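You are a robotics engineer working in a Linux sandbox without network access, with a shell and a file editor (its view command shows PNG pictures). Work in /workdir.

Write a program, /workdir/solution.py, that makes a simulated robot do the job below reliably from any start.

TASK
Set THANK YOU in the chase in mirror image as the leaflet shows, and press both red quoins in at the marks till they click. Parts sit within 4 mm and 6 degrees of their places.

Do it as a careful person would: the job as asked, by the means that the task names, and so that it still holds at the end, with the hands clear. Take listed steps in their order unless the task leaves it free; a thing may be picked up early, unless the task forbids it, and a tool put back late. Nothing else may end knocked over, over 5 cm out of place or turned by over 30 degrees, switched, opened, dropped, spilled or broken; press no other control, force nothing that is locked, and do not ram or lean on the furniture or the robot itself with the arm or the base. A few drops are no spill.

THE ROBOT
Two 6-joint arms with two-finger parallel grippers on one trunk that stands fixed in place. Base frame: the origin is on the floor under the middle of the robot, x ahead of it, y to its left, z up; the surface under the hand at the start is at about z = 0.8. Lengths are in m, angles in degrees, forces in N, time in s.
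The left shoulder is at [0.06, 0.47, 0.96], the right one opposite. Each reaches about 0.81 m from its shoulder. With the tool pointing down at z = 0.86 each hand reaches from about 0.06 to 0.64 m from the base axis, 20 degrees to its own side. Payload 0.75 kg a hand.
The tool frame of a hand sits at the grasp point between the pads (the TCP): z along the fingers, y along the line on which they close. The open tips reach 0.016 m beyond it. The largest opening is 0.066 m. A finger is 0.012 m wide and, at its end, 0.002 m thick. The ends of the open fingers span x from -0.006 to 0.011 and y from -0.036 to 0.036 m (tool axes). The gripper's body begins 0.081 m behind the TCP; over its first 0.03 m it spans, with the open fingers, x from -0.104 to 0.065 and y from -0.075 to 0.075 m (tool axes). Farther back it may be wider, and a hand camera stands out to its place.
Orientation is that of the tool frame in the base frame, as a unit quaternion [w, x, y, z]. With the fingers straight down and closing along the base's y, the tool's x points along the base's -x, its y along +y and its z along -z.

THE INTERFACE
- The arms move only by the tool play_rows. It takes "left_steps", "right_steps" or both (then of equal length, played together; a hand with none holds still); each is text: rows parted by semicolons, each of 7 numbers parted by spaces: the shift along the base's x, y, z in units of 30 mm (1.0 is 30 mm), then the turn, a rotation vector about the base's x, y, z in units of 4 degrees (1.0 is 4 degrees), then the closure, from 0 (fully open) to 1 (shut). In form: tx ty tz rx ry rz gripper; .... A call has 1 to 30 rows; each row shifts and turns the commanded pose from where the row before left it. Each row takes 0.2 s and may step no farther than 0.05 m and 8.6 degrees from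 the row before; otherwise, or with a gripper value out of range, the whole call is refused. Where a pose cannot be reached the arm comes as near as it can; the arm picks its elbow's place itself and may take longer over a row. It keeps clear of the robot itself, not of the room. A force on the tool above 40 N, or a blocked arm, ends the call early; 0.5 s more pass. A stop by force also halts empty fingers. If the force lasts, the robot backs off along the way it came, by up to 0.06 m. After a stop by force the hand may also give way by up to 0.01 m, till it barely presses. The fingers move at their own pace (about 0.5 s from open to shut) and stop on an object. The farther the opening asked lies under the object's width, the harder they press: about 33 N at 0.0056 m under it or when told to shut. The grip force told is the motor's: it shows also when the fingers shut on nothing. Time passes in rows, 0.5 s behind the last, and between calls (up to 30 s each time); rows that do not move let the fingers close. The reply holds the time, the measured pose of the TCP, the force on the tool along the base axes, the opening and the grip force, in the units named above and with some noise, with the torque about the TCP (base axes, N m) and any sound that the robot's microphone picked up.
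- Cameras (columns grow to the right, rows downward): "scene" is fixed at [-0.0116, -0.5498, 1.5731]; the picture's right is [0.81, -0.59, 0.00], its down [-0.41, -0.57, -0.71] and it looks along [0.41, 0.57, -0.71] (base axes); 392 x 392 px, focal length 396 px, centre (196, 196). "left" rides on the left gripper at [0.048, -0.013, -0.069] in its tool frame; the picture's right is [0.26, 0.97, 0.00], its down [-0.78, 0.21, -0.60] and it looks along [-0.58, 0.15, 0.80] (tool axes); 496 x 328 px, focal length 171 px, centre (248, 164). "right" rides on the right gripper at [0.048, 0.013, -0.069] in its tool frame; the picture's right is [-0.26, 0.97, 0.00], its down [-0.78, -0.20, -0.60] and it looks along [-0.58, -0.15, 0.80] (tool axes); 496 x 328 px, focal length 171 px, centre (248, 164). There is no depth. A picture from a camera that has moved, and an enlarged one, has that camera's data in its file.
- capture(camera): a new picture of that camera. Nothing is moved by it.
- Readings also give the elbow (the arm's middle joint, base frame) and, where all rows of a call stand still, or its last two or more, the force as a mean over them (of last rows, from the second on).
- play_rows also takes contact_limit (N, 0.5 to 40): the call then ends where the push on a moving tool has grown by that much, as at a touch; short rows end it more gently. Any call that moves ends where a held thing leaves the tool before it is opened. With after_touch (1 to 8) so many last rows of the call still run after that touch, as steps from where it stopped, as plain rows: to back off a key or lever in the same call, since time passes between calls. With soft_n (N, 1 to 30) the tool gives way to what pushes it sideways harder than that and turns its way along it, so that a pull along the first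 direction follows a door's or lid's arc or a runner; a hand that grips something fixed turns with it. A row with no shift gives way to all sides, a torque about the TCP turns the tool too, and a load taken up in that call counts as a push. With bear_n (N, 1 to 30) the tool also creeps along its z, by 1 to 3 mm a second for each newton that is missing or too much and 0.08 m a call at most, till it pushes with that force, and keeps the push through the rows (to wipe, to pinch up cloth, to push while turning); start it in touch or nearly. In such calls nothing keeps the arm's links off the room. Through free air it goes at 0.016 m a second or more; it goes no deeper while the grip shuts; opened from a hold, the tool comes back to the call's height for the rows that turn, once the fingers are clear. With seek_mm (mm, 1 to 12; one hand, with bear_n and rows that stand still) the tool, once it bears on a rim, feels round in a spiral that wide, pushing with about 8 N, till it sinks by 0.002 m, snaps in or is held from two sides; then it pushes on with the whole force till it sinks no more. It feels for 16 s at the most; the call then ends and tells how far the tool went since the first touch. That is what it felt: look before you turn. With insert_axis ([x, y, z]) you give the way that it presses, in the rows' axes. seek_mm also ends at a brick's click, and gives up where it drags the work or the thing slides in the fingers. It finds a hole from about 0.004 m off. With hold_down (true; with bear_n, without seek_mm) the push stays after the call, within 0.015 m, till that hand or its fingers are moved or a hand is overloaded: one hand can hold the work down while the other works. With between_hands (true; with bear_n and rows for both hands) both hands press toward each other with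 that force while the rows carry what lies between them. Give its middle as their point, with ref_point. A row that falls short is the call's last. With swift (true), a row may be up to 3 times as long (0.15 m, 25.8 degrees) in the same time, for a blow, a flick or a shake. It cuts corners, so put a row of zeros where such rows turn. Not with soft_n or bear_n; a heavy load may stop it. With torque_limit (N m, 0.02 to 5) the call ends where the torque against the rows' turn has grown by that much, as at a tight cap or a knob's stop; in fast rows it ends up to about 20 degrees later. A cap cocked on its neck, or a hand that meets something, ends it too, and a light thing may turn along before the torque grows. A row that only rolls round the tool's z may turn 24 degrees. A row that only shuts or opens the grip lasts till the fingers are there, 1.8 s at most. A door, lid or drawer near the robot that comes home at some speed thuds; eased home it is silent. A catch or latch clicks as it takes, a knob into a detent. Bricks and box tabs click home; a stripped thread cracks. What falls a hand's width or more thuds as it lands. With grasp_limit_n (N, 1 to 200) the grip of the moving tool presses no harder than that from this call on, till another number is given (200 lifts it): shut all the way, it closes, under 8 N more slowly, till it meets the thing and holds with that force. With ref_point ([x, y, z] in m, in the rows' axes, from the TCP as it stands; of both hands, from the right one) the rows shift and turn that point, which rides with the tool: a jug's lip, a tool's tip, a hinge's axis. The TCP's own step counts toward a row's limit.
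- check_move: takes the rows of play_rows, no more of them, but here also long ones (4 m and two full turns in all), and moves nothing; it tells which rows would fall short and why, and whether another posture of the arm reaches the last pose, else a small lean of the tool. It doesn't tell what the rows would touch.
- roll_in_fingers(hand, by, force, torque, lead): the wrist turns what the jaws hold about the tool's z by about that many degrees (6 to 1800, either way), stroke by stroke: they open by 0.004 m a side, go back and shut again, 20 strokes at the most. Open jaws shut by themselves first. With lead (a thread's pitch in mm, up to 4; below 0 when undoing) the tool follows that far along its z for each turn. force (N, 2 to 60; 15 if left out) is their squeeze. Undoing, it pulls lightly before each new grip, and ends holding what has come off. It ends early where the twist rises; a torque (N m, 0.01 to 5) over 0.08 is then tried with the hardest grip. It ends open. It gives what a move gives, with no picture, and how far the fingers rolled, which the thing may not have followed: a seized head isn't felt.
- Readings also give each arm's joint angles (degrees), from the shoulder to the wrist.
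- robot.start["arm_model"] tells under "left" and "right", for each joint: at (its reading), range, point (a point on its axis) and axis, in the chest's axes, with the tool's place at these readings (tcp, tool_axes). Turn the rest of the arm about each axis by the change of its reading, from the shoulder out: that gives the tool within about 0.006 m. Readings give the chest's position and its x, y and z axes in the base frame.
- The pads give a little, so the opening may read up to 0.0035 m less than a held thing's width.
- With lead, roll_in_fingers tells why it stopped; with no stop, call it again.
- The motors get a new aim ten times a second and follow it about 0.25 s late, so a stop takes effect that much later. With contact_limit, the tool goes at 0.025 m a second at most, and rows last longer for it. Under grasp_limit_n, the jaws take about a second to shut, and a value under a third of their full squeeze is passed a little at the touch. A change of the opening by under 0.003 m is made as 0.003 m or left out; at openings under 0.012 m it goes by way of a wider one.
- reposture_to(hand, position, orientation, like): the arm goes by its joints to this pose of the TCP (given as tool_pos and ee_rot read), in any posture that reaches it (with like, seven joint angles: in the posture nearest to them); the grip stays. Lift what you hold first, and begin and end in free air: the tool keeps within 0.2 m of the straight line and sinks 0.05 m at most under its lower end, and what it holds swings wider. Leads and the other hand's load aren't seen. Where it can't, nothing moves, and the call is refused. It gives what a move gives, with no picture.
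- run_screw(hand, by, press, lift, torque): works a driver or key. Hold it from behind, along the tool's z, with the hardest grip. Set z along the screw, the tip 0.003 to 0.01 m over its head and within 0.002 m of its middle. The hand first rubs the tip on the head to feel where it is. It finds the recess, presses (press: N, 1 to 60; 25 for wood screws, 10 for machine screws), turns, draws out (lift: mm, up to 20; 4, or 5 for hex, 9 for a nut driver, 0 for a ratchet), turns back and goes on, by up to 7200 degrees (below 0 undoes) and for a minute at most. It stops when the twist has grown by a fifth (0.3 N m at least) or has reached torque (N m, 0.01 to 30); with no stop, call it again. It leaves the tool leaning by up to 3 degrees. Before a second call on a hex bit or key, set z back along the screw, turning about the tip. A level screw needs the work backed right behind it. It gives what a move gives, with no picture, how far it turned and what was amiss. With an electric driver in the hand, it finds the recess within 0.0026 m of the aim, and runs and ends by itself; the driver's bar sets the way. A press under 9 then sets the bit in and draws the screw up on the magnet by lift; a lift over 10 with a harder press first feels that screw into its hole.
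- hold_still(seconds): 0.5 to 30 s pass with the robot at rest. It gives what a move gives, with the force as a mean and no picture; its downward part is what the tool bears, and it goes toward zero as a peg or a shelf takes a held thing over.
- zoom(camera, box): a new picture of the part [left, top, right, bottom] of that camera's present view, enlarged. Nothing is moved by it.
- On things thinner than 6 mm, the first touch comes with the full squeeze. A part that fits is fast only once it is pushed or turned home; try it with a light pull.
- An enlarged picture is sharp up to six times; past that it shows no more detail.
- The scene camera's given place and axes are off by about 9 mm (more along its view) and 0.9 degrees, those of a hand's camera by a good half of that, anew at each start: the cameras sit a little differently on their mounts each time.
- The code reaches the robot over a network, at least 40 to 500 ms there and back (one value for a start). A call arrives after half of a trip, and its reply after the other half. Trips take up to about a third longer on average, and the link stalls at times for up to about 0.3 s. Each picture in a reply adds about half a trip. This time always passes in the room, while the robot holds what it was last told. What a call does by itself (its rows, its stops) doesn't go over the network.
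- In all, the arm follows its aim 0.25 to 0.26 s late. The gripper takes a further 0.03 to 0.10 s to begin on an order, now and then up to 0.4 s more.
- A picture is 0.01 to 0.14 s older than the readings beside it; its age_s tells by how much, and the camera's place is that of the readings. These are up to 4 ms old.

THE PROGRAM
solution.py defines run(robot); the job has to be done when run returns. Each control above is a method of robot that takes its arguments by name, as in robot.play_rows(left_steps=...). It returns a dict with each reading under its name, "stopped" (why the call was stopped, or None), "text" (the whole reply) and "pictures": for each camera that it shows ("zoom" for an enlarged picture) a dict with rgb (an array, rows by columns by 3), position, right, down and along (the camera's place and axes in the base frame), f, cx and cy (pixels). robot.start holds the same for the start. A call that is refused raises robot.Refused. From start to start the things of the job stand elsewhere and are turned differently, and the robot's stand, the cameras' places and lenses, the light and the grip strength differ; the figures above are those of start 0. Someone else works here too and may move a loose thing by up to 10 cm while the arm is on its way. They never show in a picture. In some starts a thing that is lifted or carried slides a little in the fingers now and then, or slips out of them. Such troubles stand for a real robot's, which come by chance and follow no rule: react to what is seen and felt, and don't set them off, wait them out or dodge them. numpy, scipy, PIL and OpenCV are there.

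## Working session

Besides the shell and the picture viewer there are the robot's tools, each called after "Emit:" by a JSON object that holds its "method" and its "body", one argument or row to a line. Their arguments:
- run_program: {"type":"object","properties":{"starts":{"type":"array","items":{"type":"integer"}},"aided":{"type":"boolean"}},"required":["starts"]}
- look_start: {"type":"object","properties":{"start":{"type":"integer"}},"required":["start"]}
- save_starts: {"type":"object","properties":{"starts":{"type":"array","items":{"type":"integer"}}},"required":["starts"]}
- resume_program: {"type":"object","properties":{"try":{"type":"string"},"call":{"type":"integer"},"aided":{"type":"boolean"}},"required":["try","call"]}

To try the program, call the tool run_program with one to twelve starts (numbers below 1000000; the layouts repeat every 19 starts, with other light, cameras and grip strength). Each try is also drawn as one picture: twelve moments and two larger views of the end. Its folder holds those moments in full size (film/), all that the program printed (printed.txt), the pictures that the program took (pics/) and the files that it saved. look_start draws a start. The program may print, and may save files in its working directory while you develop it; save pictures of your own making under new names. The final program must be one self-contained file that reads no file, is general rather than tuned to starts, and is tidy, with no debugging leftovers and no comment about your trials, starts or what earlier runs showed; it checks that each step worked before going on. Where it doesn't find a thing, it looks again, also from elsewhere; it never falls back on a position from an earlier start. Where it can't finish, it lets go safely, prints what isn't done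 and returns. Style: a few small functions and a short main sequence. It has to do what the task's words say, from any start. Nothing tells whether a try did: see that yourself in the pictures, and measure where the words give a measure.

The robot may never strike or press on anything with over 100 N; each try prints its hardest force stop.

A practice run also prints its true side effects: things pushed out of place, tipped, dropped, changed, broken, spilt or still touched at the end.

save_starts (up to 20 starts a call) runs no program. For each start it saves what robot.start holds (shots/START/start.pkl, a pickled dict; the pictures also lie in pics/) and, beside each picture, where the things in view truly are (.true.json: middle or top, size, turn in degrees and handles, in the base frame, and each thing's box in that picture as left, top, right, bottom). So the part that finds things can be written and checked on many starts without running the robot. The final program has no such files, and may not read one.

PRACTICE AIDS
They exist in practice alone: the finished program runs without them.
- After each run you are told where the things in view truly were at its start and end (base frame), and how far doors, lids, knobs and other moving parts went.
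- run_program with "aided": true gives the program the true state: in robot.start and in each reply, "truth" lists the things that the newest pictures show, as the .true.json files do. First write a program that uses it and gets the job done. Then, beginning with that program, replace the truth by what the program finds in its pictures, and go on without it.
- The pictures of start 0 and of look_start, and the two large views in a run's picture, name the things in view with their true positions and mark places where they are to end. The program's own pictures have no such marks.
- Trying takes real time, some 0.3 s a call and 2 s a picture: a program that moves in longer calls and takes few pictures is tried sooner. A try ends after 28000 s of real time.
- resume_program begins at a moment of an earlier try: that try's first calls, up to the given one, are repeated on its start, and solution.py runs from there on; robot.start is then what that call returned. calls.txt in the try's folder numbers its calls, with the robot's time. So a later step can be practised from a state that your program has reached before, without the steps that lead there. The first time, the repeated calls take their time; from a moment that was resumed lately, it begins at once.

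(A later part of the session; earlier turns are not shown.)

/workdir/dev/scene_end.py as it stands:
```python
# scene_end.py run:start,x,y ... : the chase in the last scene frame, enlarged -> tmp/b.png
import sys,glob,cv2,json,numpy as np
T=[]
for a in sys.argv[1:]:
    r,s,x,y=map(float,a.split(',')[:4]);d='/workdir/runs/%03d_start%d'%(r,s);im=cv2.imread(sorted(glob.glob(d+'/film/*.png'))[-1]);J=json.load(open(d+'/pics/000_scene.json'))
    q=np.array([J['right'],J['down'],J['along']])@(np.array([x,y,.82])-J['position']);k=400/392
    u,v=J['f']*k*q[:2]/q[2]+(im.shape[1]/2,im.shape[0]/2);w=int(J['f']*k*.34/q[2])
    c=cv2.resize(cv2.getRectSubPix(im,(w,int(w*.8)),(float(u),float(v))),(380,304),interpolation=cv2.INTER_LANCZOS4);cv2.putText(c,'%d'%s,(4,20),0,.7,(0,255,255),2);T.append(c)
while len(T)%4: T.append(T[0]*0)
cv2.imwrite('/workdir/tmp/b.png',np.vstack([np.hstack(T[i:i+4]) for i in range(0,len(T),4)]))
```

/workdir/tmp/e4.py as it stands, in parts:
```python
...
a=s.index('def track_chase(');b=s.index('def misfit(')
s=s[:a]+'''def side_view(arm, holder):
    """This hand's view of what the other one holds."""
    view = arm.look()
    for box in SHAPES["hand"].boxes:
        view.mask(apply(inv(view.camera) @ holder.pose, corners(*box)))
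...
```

Emit:
{"method": "run_program", "body": {
  "starts": [379,381,384,386,388,397]
}}

```text
start 379: the program ran to its end; ended at 1208 s after 512 calls; force stops 0; side effects: none; picture: runs/054_start379/film.png
truly, at the start (base frame, m): printing chase middle [0.364, -0.045, 0.809], turned -95.0 degrees; letter t block middle [0.303, 0.403, 0.82], turned 29.0 degrees; letter h block middle [0.462, 0.31, 0.82], turned 62.0 degrees; letter a block middle [0.497, 0.105, 0.817], turned -126.0 degrees; letter n block middle [0.323, 0.103, 0.82], turned -73.0 degrees; letter k block middle [0.266, 0.353, 0.817], turned 91.0 degrees; heart block middle [0.414, 0.208, 0.82], turned -24.0 degrees; letter y block middle [0.295, 0.264, 0.82], turned -60.0 degrees; letter o block middle [0.378, 0.112, 0.82], turned -123.0 degrees; letter u block middle [0.359, 0.306, 0.82], turned -42.0 degrees; heart block middle [0.328, 0.175, 0.82], turned -117.0 degrees; long side stick middle [0.385, -0.203, 0.817], turned -4.0 degrees; long side stick middle [0.372, -0.403, 0.817], turned -4.0 degrees; diamond border middle [0.38, -0.283, 0.82], turned -4.0 degrees; diamond border middle [0.429, -0.481, 0.82], turned 16.0 degrees; pale spacer stick middle [0.382, -0.243, 0.817], turned -4.0 degrees
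truly, at the end (base frame, m): printing chase middle [0.365, -0.044, 0.809], turned -95.0 degrees; letter t block middle [0.399, -0.101, 0.82], turned -95.0 degrees; letter h block middle [0.401, -0.075, 0.82], turned -95.0 degrees; letter a block middle [0.403, -0.048, 0.82], turned -95.0 degrees; letter n block middle [0.405, -0.021, 0.82], turned -95.0 degrees; letter k block middle [0.407, 0.006, 0.82], turned -95.0 degrees; heart block middle [0.364, 0.009, 0.82], turned -95.0 degrees; letter y block middle [0.357, -0.07, 0.82], turned -95.0 degrees; letter o block middle [0.359, -0.043, 0.82], turned -95.0 degrees; letter u block middle [0.362, -0.017, 0.82], turned -95.0 degrees; heart block middle [0.355, -0.097, 0.82], turned -95.0 degrees; long side stick middle [0.36, -0.118, 0.817], turned -5.0 degrees; long side stick middle [0.372, 0.029, 0.817], turned 175.0 degrees; diamond border middle [0.436, -0.05, 0.82], turned -95.0 degrees; diamond border middle [0.326, -0.041, 0.82], turned 85.0 degrees; pale spacer stick middle [0.381, -0.045, 0.817], turned 85.0 degrees
Trying again: the U part is not where it was.
Trying again: the left arm was stopped.
The form is set and both quoins have clicked.

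start 381: the program ran to its end; ended at 1241 s after 537 calls; force stops 0; side effects: none; picture: runs/054_start381/film.png
truly, at the start (base frame, m): printing chase middle [0.507, 0.004, 0.809], turned -87.0 degrees; letter t block middle [0.587, 0.295, 0.82], turned -91.0 degrees; letter h block middle [0.511, 0.458, 0.82], turned -155.0 degrees; letter a block middle [0.421, 0.171, 0.818], turned 104.0 degrees; letter n block middle [0.537, 0.203, 0.82], turned 160.0 degrees; letter k block middle [0.431, 0.312, 0.82], turned -104.0 degrees; heart block middle [0.487, 0.199, 0.82], turned -84.0 degrees; letter y block middle [0.646, 0.182, 0.816], turned -163.0 degrees; letter o block middle [0.555, 0.141, 0.817], turned 19.0 degrees; letter u block middle [0.539, 0.368, 0.82], turned 26.0 degrees; heart block middle [0.422, 0.243, 0.818], turned 64.0 degrees; long side stick middle [0.53, -0.13, 0.817], turned 0.0 degrees; long side stick middle [0.53, -0.33, 0.817], turned 0.0 degrees; diamond border middle [0.53, -0.21, 0.82], turned 0.0 degrees; diamond border middle [0.463, -0.426, 0.82], turned 27.0 degrees; pale spacer stick middle [0.472, -0.182, 0.817], turned 179.0 degrees
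truly, at the end (base frame, m): printing chase middle [0.511, 0.006, 0.809], turned -86.0 degrees; letter t block middle [0.553, -0.044, 0.82], turned -86.0 degrees; letter h block middle [0.551, -0.018, 0.82], turned -86.0 degrees; letter a block middle [0.549, 0.009, 0.82], turned -86.0 degrees; letter n block middle [0.547, 0.036, 0.82], turned 94.0 degrees; letter k block middle [0.545, 0.062, 0.82], turned -86.0 degrees; heart block middle [0.509, -0.046, 0.82], turned -86.0 degrees; letter y block middle [0.507, -0.019, 0.82], turned -86.0 degrees; letter o block middle [0.505, 0.008, 0.82], turned -86.0 degrees; letter u block middle [0.503, 0.034, 0.82], turned -86.0 degrees; heart block middle [0.501, 0.06, 0.82], turned -86.0 degrees; long side stick middle [0.506, 0.08, 0.817], turned 4.0 degrees; long side stick middle [0.516, -0.067, 0.817], turned -176.0 degrees; diamond border middle [0.472, 0.005, 0.82], turned 94.0 degrees; diamond border middle [0.582, 0.012, 0.82], turned -86.0 degrees; pale spacer stick middle [0.571, 0.011, 0.817], turned -86.0 degrees
Trying again: the side part does not stand as it should.
The form is set and both quoins have clicked.

start 384: the program ran to its end; ended at 1617 s after 622 calls; force stops 0; side effects: none; picture: runs/054_start384/film.png
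truly, at the start (base frame, m): printing chase middle [0.543, 0.021, 0.809], turned -179.0 degrees; letter t block middle [0.597, 0.395, 0.82], turned -151.0 degrees; letter h block middle [0.631, 0.299, 0.82], turned 60.0 degrees; letter a block middle [0.526, 0.268, 0.82], turned -163.0 degrees; letter n block middle [0.54, 0.416, 0.82], turned 157.0 degrees; letter k block middle [0.677, 0.21, 0.82], turned 97.0 degrees; heart block middle [0.481, 0.359, 0.82], turned -131.0 degrees; letter y block middle [0.696, 0.155, 0.816], turned 80.0 degrees; letter o block middle [0.471, 0.212, 0.818], turned -72.0 degrees; letter u block middle [0.453, 0.275, 0.813], turned 8.0 degrees; heart block middle [0.566, 0.478, 0.817], turned 9.0 degrees; long side stick middle [0.58, -0.13, 0.817], turned 0.0 degrees; long side stick middle [0.608, -0.329, 0.817], turned 179.0 degrees; diamond border middle [0.459, -0.219, 0.806], turned 86.0 degrees; diamond border middle [0.58, -0.41, 0.82], turned 0.0 degrees; pale spacer stick middle [0.58, -0.17, 0.817], turned 0.0 degrees
truly, at the end (base frame, m): printing chase middle [0.544, 0.017, 0.809], turned -179.0 degrees; letter t block middle [0.492, -0.022, 0.82], turned -179.0 degrees; letter h block middle [0.518, -0.021, 0.82], turned 1.0 degrees; letter a block middle [0.545, -0.021, 0.82], turned -179.0 degrees; letter n block middle [0.573, -0.02, 0.82], turned -179.0 degrees; letter k block middle [0.599, -0.019, 0.82], turned -179.0 degrees; heart block middle [0.598, 0.025, 0.82], turned -179.0 degrees; letter y block middle [0.518, 0.023, 0.82], turned -179.0 degrees; letter o block middle [0.545, 0.023, 0.82], turned -179.0 degrees; letter u block middle [0.572, 0.024, 0.82], turned -179.0 degrees; heart block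 middle [0.491, 0.022, 0.82], turned -179.0 degrees; long side stick middle [0.617, 0.019, 0.817], turned 91.0 degrees; long side stick middle [0.47, 0.015, 0.817], turned -89.0 degrees; diamond border middle [0.544, 0.057, 0.82], turned -179.0 degrees; diamond border middle [0.546, -0.054, 0.82], turned 1.0 degrees; pale spacer stick middle [0.546, -0.043, 0.817], turned 1.0 degrees
The form is set and both quoins have clicked.

start 386: the program ran to its end; ended at 1386 s after 554 calls; force stops 0; side effects: none; picture: runs/054_start386/film.png
truly, at the start (base frame, m): printing chase middle [0.475, 0.171, 0.809], turned 89.0 degrees; letter t block middle [0.471, 0.446, 0.82], turned -86.0 degrees; letter h block middle [0.5, 0.549, 0.82], turned -133.0 degrees; letter a block middle [0.596, 0.46, 0.817], turned -162.0 degrees; letter n block middle [0.42, 0.376, 0.82], turned -97.0 degrees; letter k block middle [0.439, 0.517, 0.82], turned -133.0 degrees; heart block middle [0.467, 0.634, 0.816], turned -136.0 degrees; letter y block middle [0.532, 0.456, 0.82], turned 135.0 degrees; letter o block middle [0.472, 0.324, 0.82], turned 178.0 degrees; letter u block middle [0.595, 0.515, 0.817], turned -136.0 degrees; heart block middle [0.412, 0.419, 0.82], turned -90.0 degrees; long side stick middle [0.47, 0.014, 0.817], turned -3.0 degrees; long side stick middle [0.461, -0.186, 0.817], turned -3.0 degrees; diamond border middle [0.466, -0.066, 0.82], turned -3.0 degrees; diamond border middle [0.565, -0.096, 0.82], turned -88.0 degrees; pale spacer stick middle [0.447, -0.025, 0.817], turned -173.0 degrees
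truly, at the end (base frame, m): printing chase middle [0.472, 0.173, 0.809], turned 90.0 degrees; letter t block middle [0.434, 0.227, 0.82], turned 90.0 degrees; letter h block middle [0.434, 0.201, 0.82], turned 90.0 degrees; letter a block middle [0.434, 0.174, 0.82], turned 90.0 degrees; letter n block middle [0.434, 0.146, 0.82], turned -90.0 degrees; letter k block middle [0.434, 0.12, 0.82], turned 90.0 degrees; heart block middle [0.478, 0.227, 0.82], turned 90.0 degrees; letter y block middle [0.478, 0.199, 0.82], turned 90.0 degrees; letter o block middle [0.478, 0.172, 0.82], turned -90.0 degrees; letter u block middle [0.478, 0.146, 0.82], turned 90.0 degrees; heart block middle [0.478, 0.12, 0.82], turned 90.0 degrees; long side stick middle [0.472, 0.1, 0.817], turned 0.0 degrees; long side stick middle [0.473, 0.247, 0.817], turned 180.0 degrees; diamond border middle [0.401, 0.173, 0.82], turned 90.0 degrees; diamond border middle [0.512, 0.174, 0.82], turned -90.0 degrees; pale spacer stick middle [0.412, 0.173, 0.817], turned 90.0 degrees
The form is set and both quoins have clicked.

start 388: the program ran to its end; ended at 1484 s after 576 calls; force stops 0; side effects: none; picture: runs/054_start388/film.png
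truly, at the start (base frame, m): printing chase middle [0.458, 0.015, 0.809], turned 174.0 degrees; letter t block middle [0.574, 0.292, 0.82], turned -40.0 degrees; letter h block middle [0.409, 0.198, 0.82], turned -3.0 degrees; letter a block middle [0.461, 0.274, 0.82], turned -19.0 degrees; letter n block middle [0.473, 0.459, 0.82], turned -24.0 degrees; letter k block middle [0.488, 0.348, 0.82], turned -94.0 degrees; heart block middle [0.509, 0.226, 0.82], turned -6.0 degrees; letter y block middle [0.4, 0.325, 0.82], turned 129.0 degrees; letter o block middle [0.505, 0.158, 0.819], turned -147.0 degrees; letter u block middle [0.609, 0.453, 0.814], turned 78.0 degrees; heart block middle [0.614, 0.239, 0.813], turned 14.0 degrees; long side stick middle [0.48, -0.13, 0.817], turned 0.0 degrees; long side stick middle [0.48, -0.33, 0.817], turned 0.0 degrees; diamond border middle [0.369, -0.309, 0.812], turned -91.0 degrees; diamond border middle [0.447, -0.446, 0.816], turned 164.0 degrees; pale spacer stick middle [0.42, -0.163, 0.817], turned -2.0 degrees
truly, at the end (base frame, m): printing chase middle [0.459, 0.013, 0.809], turned 174.0 degrees; letter t block middle [0.402, -0.02, 0.82], turned 175.0 degrees; letter h block middle [0.428, -0.022, 0.82], turned 175.0 degrees; letter a block middle [0.455, -0.025, 0.82], turned 175.0 degrees; letter n block middle [0.483, -0.028, 0.82], turned 175.0 degrees; letter k block middle [0.509, -0.03, 0.82], turned 174.0 degrees; heart block middle [0.513, 0.014, 0.82], turned 175.0 degrees; letter y block middle [0.434, 0.021, 0.82], turned 175.0 degrees; letter o block middle [0.461, 0.019, 0.82], turned 175.0 degrees; letter u block middle [0.487, 0.016, 0.82], turned 175.0 degrees; heart block middle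 [0.407, 0.024, 0.82], turned 175.0 degrees; long side stick middle [0.532, 0.006, 0.817], turned 84.0 degrees; long side stick middle [0.386, 0.02, 0.817], turned -96.0 degrees; diamond border middle [0.464, 0.052, 0.82], turned 175.0 degrees; diamond border middle [0.453, -0.058, 0.82], turned -6.0 degrees; pale spacer stick middle [0.458, -0.003, 0.817], turned 175.0 degrees
The form is set and both quoins have clicked.

start 397: the program ran to its end; ended at 1483 s after 569 calls; force stops 0; side effects: none; picture: runs/054_start397/film.png
truly, at the start (base frame, m): printing chase middle [0.564, 0.025, 0.809], turned -90.0 degrees; letter t block middle [0.512, 0.374, 0.82], turned 101.0 degrees; letter h block middle [0.461, 0.451, 0.816], turned 3.0 degrees; letter a block middle [0.669, 0.355, 0.82], turned 147.0 degrees; letter n block middle [0.523, 0.454, 0.82], turned -132.0 degrees; letter k block middle [0.694, 0.47, 0.812], turned -169.0 degrees; heart block middle [0.473, 0.308, 0.82], turned -105.0 degrees; letter y block middle [0.622, 0.278, 0.82], turned -33.0 degrees; letter o block middle [0.563, 0.164, 0.82], turned 90.0 degrees; letter u block middle [0.58, 0.369, 0.82], turned -145.0 degrees; heart block middle [0.468, 0.216, 0.82], turned -67.0 degrees; long side stick middle [0.588, -0.147, 0.817], turned -2.0 degrees; long side stick middle [0.581, -0.347, 0.817], turned -2.0 degrees; diamond border middle [0.449, -0.274, 0.806], turned 96.0 degrees; diamond border middle [0.539, -0.44, 0.82], turned 174.0 degrees; pale spacer stick middle [0.586, -0.187, 0.817], turned -2.0 degrees
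truly, at the end (base frame, m): printing chase middle [0.567, 0.024, 0.809], turned -89.0 degrees; letter t block middle [0.606, -0.028, 0.82], turned -89.0 degrees; letter h block middle [0.606, -0.002, 0.82], turned 91.0 degrees; letter a block middle [0.605, 0.025, 0.82], turned -89.0 degrees; letter n block middle [0.605, 0.052, 0.82], turned -89.0 degrees; letter k block middle [0.605, 0.079, 0.82], turned -89.0 degrees; heart block middle [0.562, -0.028, 0.82], turned -89.0 degrees; letter y block middle [0.562, -0.001, 0.82], turned -89.0 degrees; letter o block middle [0.561, 0.026, 0.82], turned 91.0 degrees; letter u block middle [0.561, 0.052, 0.82], turned -89.0 degrees; heart block middle [0.56, 0.078, 0.82], turned -89.0 degrees; long side stick middle [0.567, 0.098, 0.817], turned -179.0 degrees; long side stick middle [0.568, -0.049, 0.817], turned 1.0 degrees; diamond border middle [0.639, 0.026, 0.82], turned -89.0 degrees; diamond border middle [0.528, 0.024, 0.82], turned -89.0 degrees; pale spacer stick middle [0.627, 0.026, 0.817], turned 91.0 degrees
The form is set and both quoins have clicked.
```

```bash
cd /workdir; python3 dev/scene_end.py 54,379,.365,-.044 54,381,.511,.006 54,384,.544,.017 54,386,.472,.173 54,388,.459,.013 54,397,.567,.024; cmp solution.py runs/054_start397/solution.py && echo same; echo "tries with retries: $(grep -l 'Trying again' runs/05[1-4]_start*/printed.txt | wc -l)"; cat runs/05[1-4]_start*/printed.txt | sort | uniq -c | sort -rn; grep -l slipped runs/05[1-4]_start*/printed.txt
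```

```text
same
tries with retries: 10
     24 The form is set and both quoins have clicked.
      3 Trying again: the left arm was stopped.
      3 Trying again: the border part did not go in.
      2 The quoin part has slipped from the fingers.
      1 Trying again: the spacer part did not go in.
      1 Trying again: the side part is not where it was.
      1 Trying again: the side part does not stand as it should.
      1 Trying again: the right arm was stopped.
      1 Trying again: the quoin part did not go in.
      1 Trying again: the quoin does not snap.
      1 Trying again: the left arm was stopped on its way.
      1 Trying again: the heart part is not where it was.
      1 Trying again: the chase is not where it was.
      1 Trying again: the U part is not where it was.
      1 The spacer part has slipped from the fingers.
runs/052_start366/printed.txt
runs/052_start375/printed.txt
```

View /workdir/tmp/b.png

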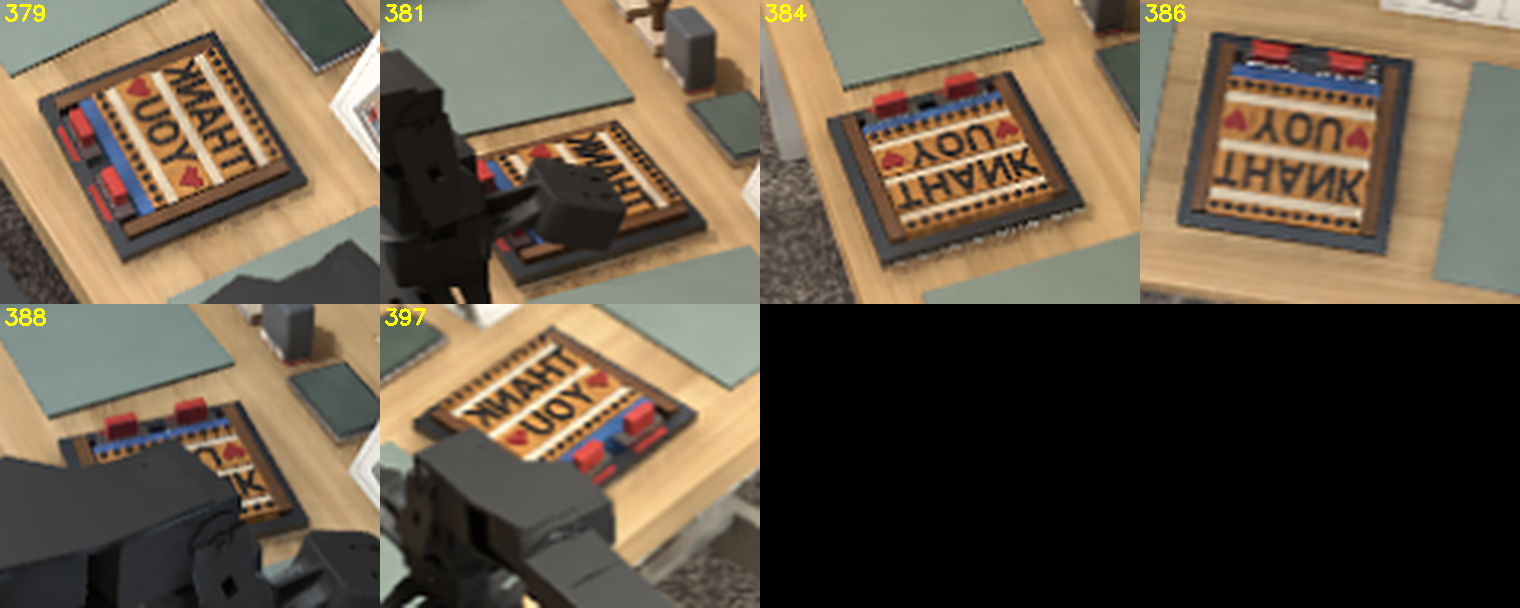

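```bash
cd /workdir && python3 - <<'E'
import glob,cv2,numpy as np
rows=[]
for d in ['runs/054_start381','runs/054_start388']:
    fs=sorted(glob.glob(d+'/pics/*_left.png'))[-3:]
    rows.append(np.hstack([cv2.resize(cv2.imread(f),(496,328)) for f in fs]))
cv2.imwrite('tmp/a.png',np.vstack(rows))
E
```

```text
(no output)
```

View /workdir/tmp/a.png

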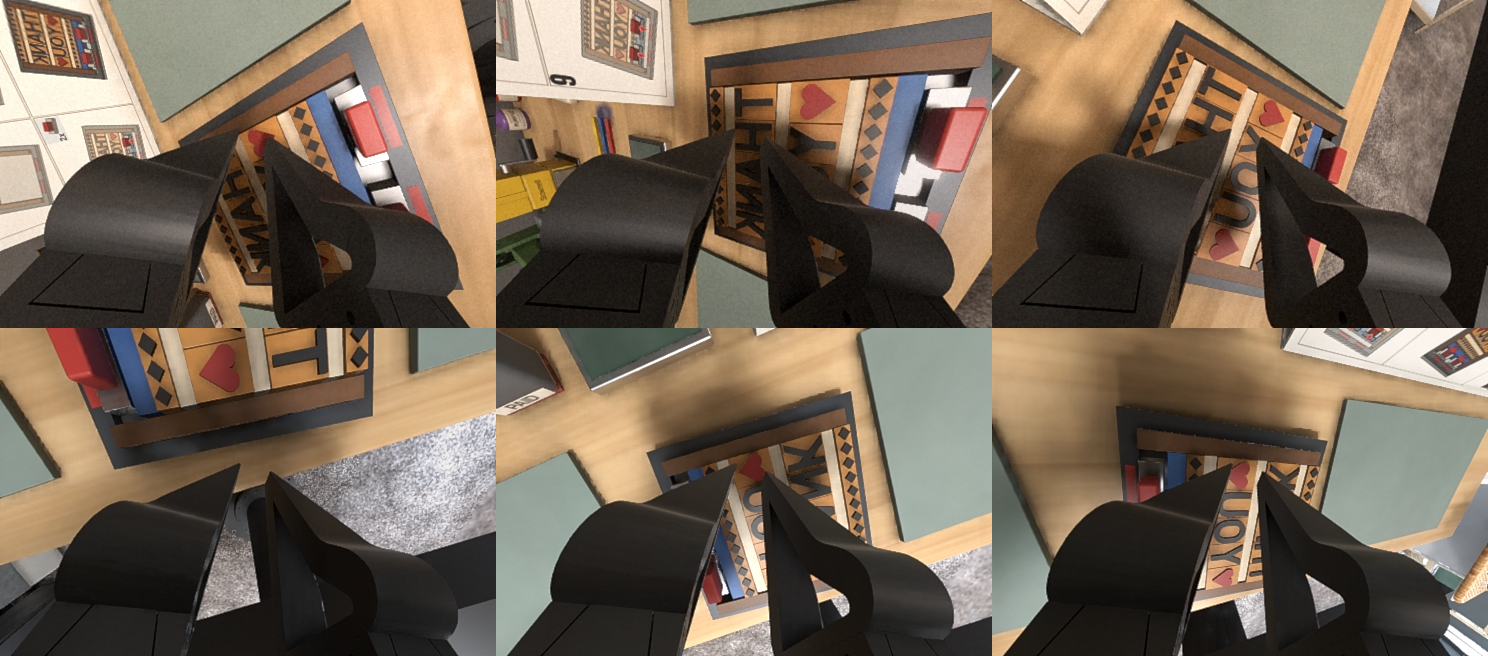

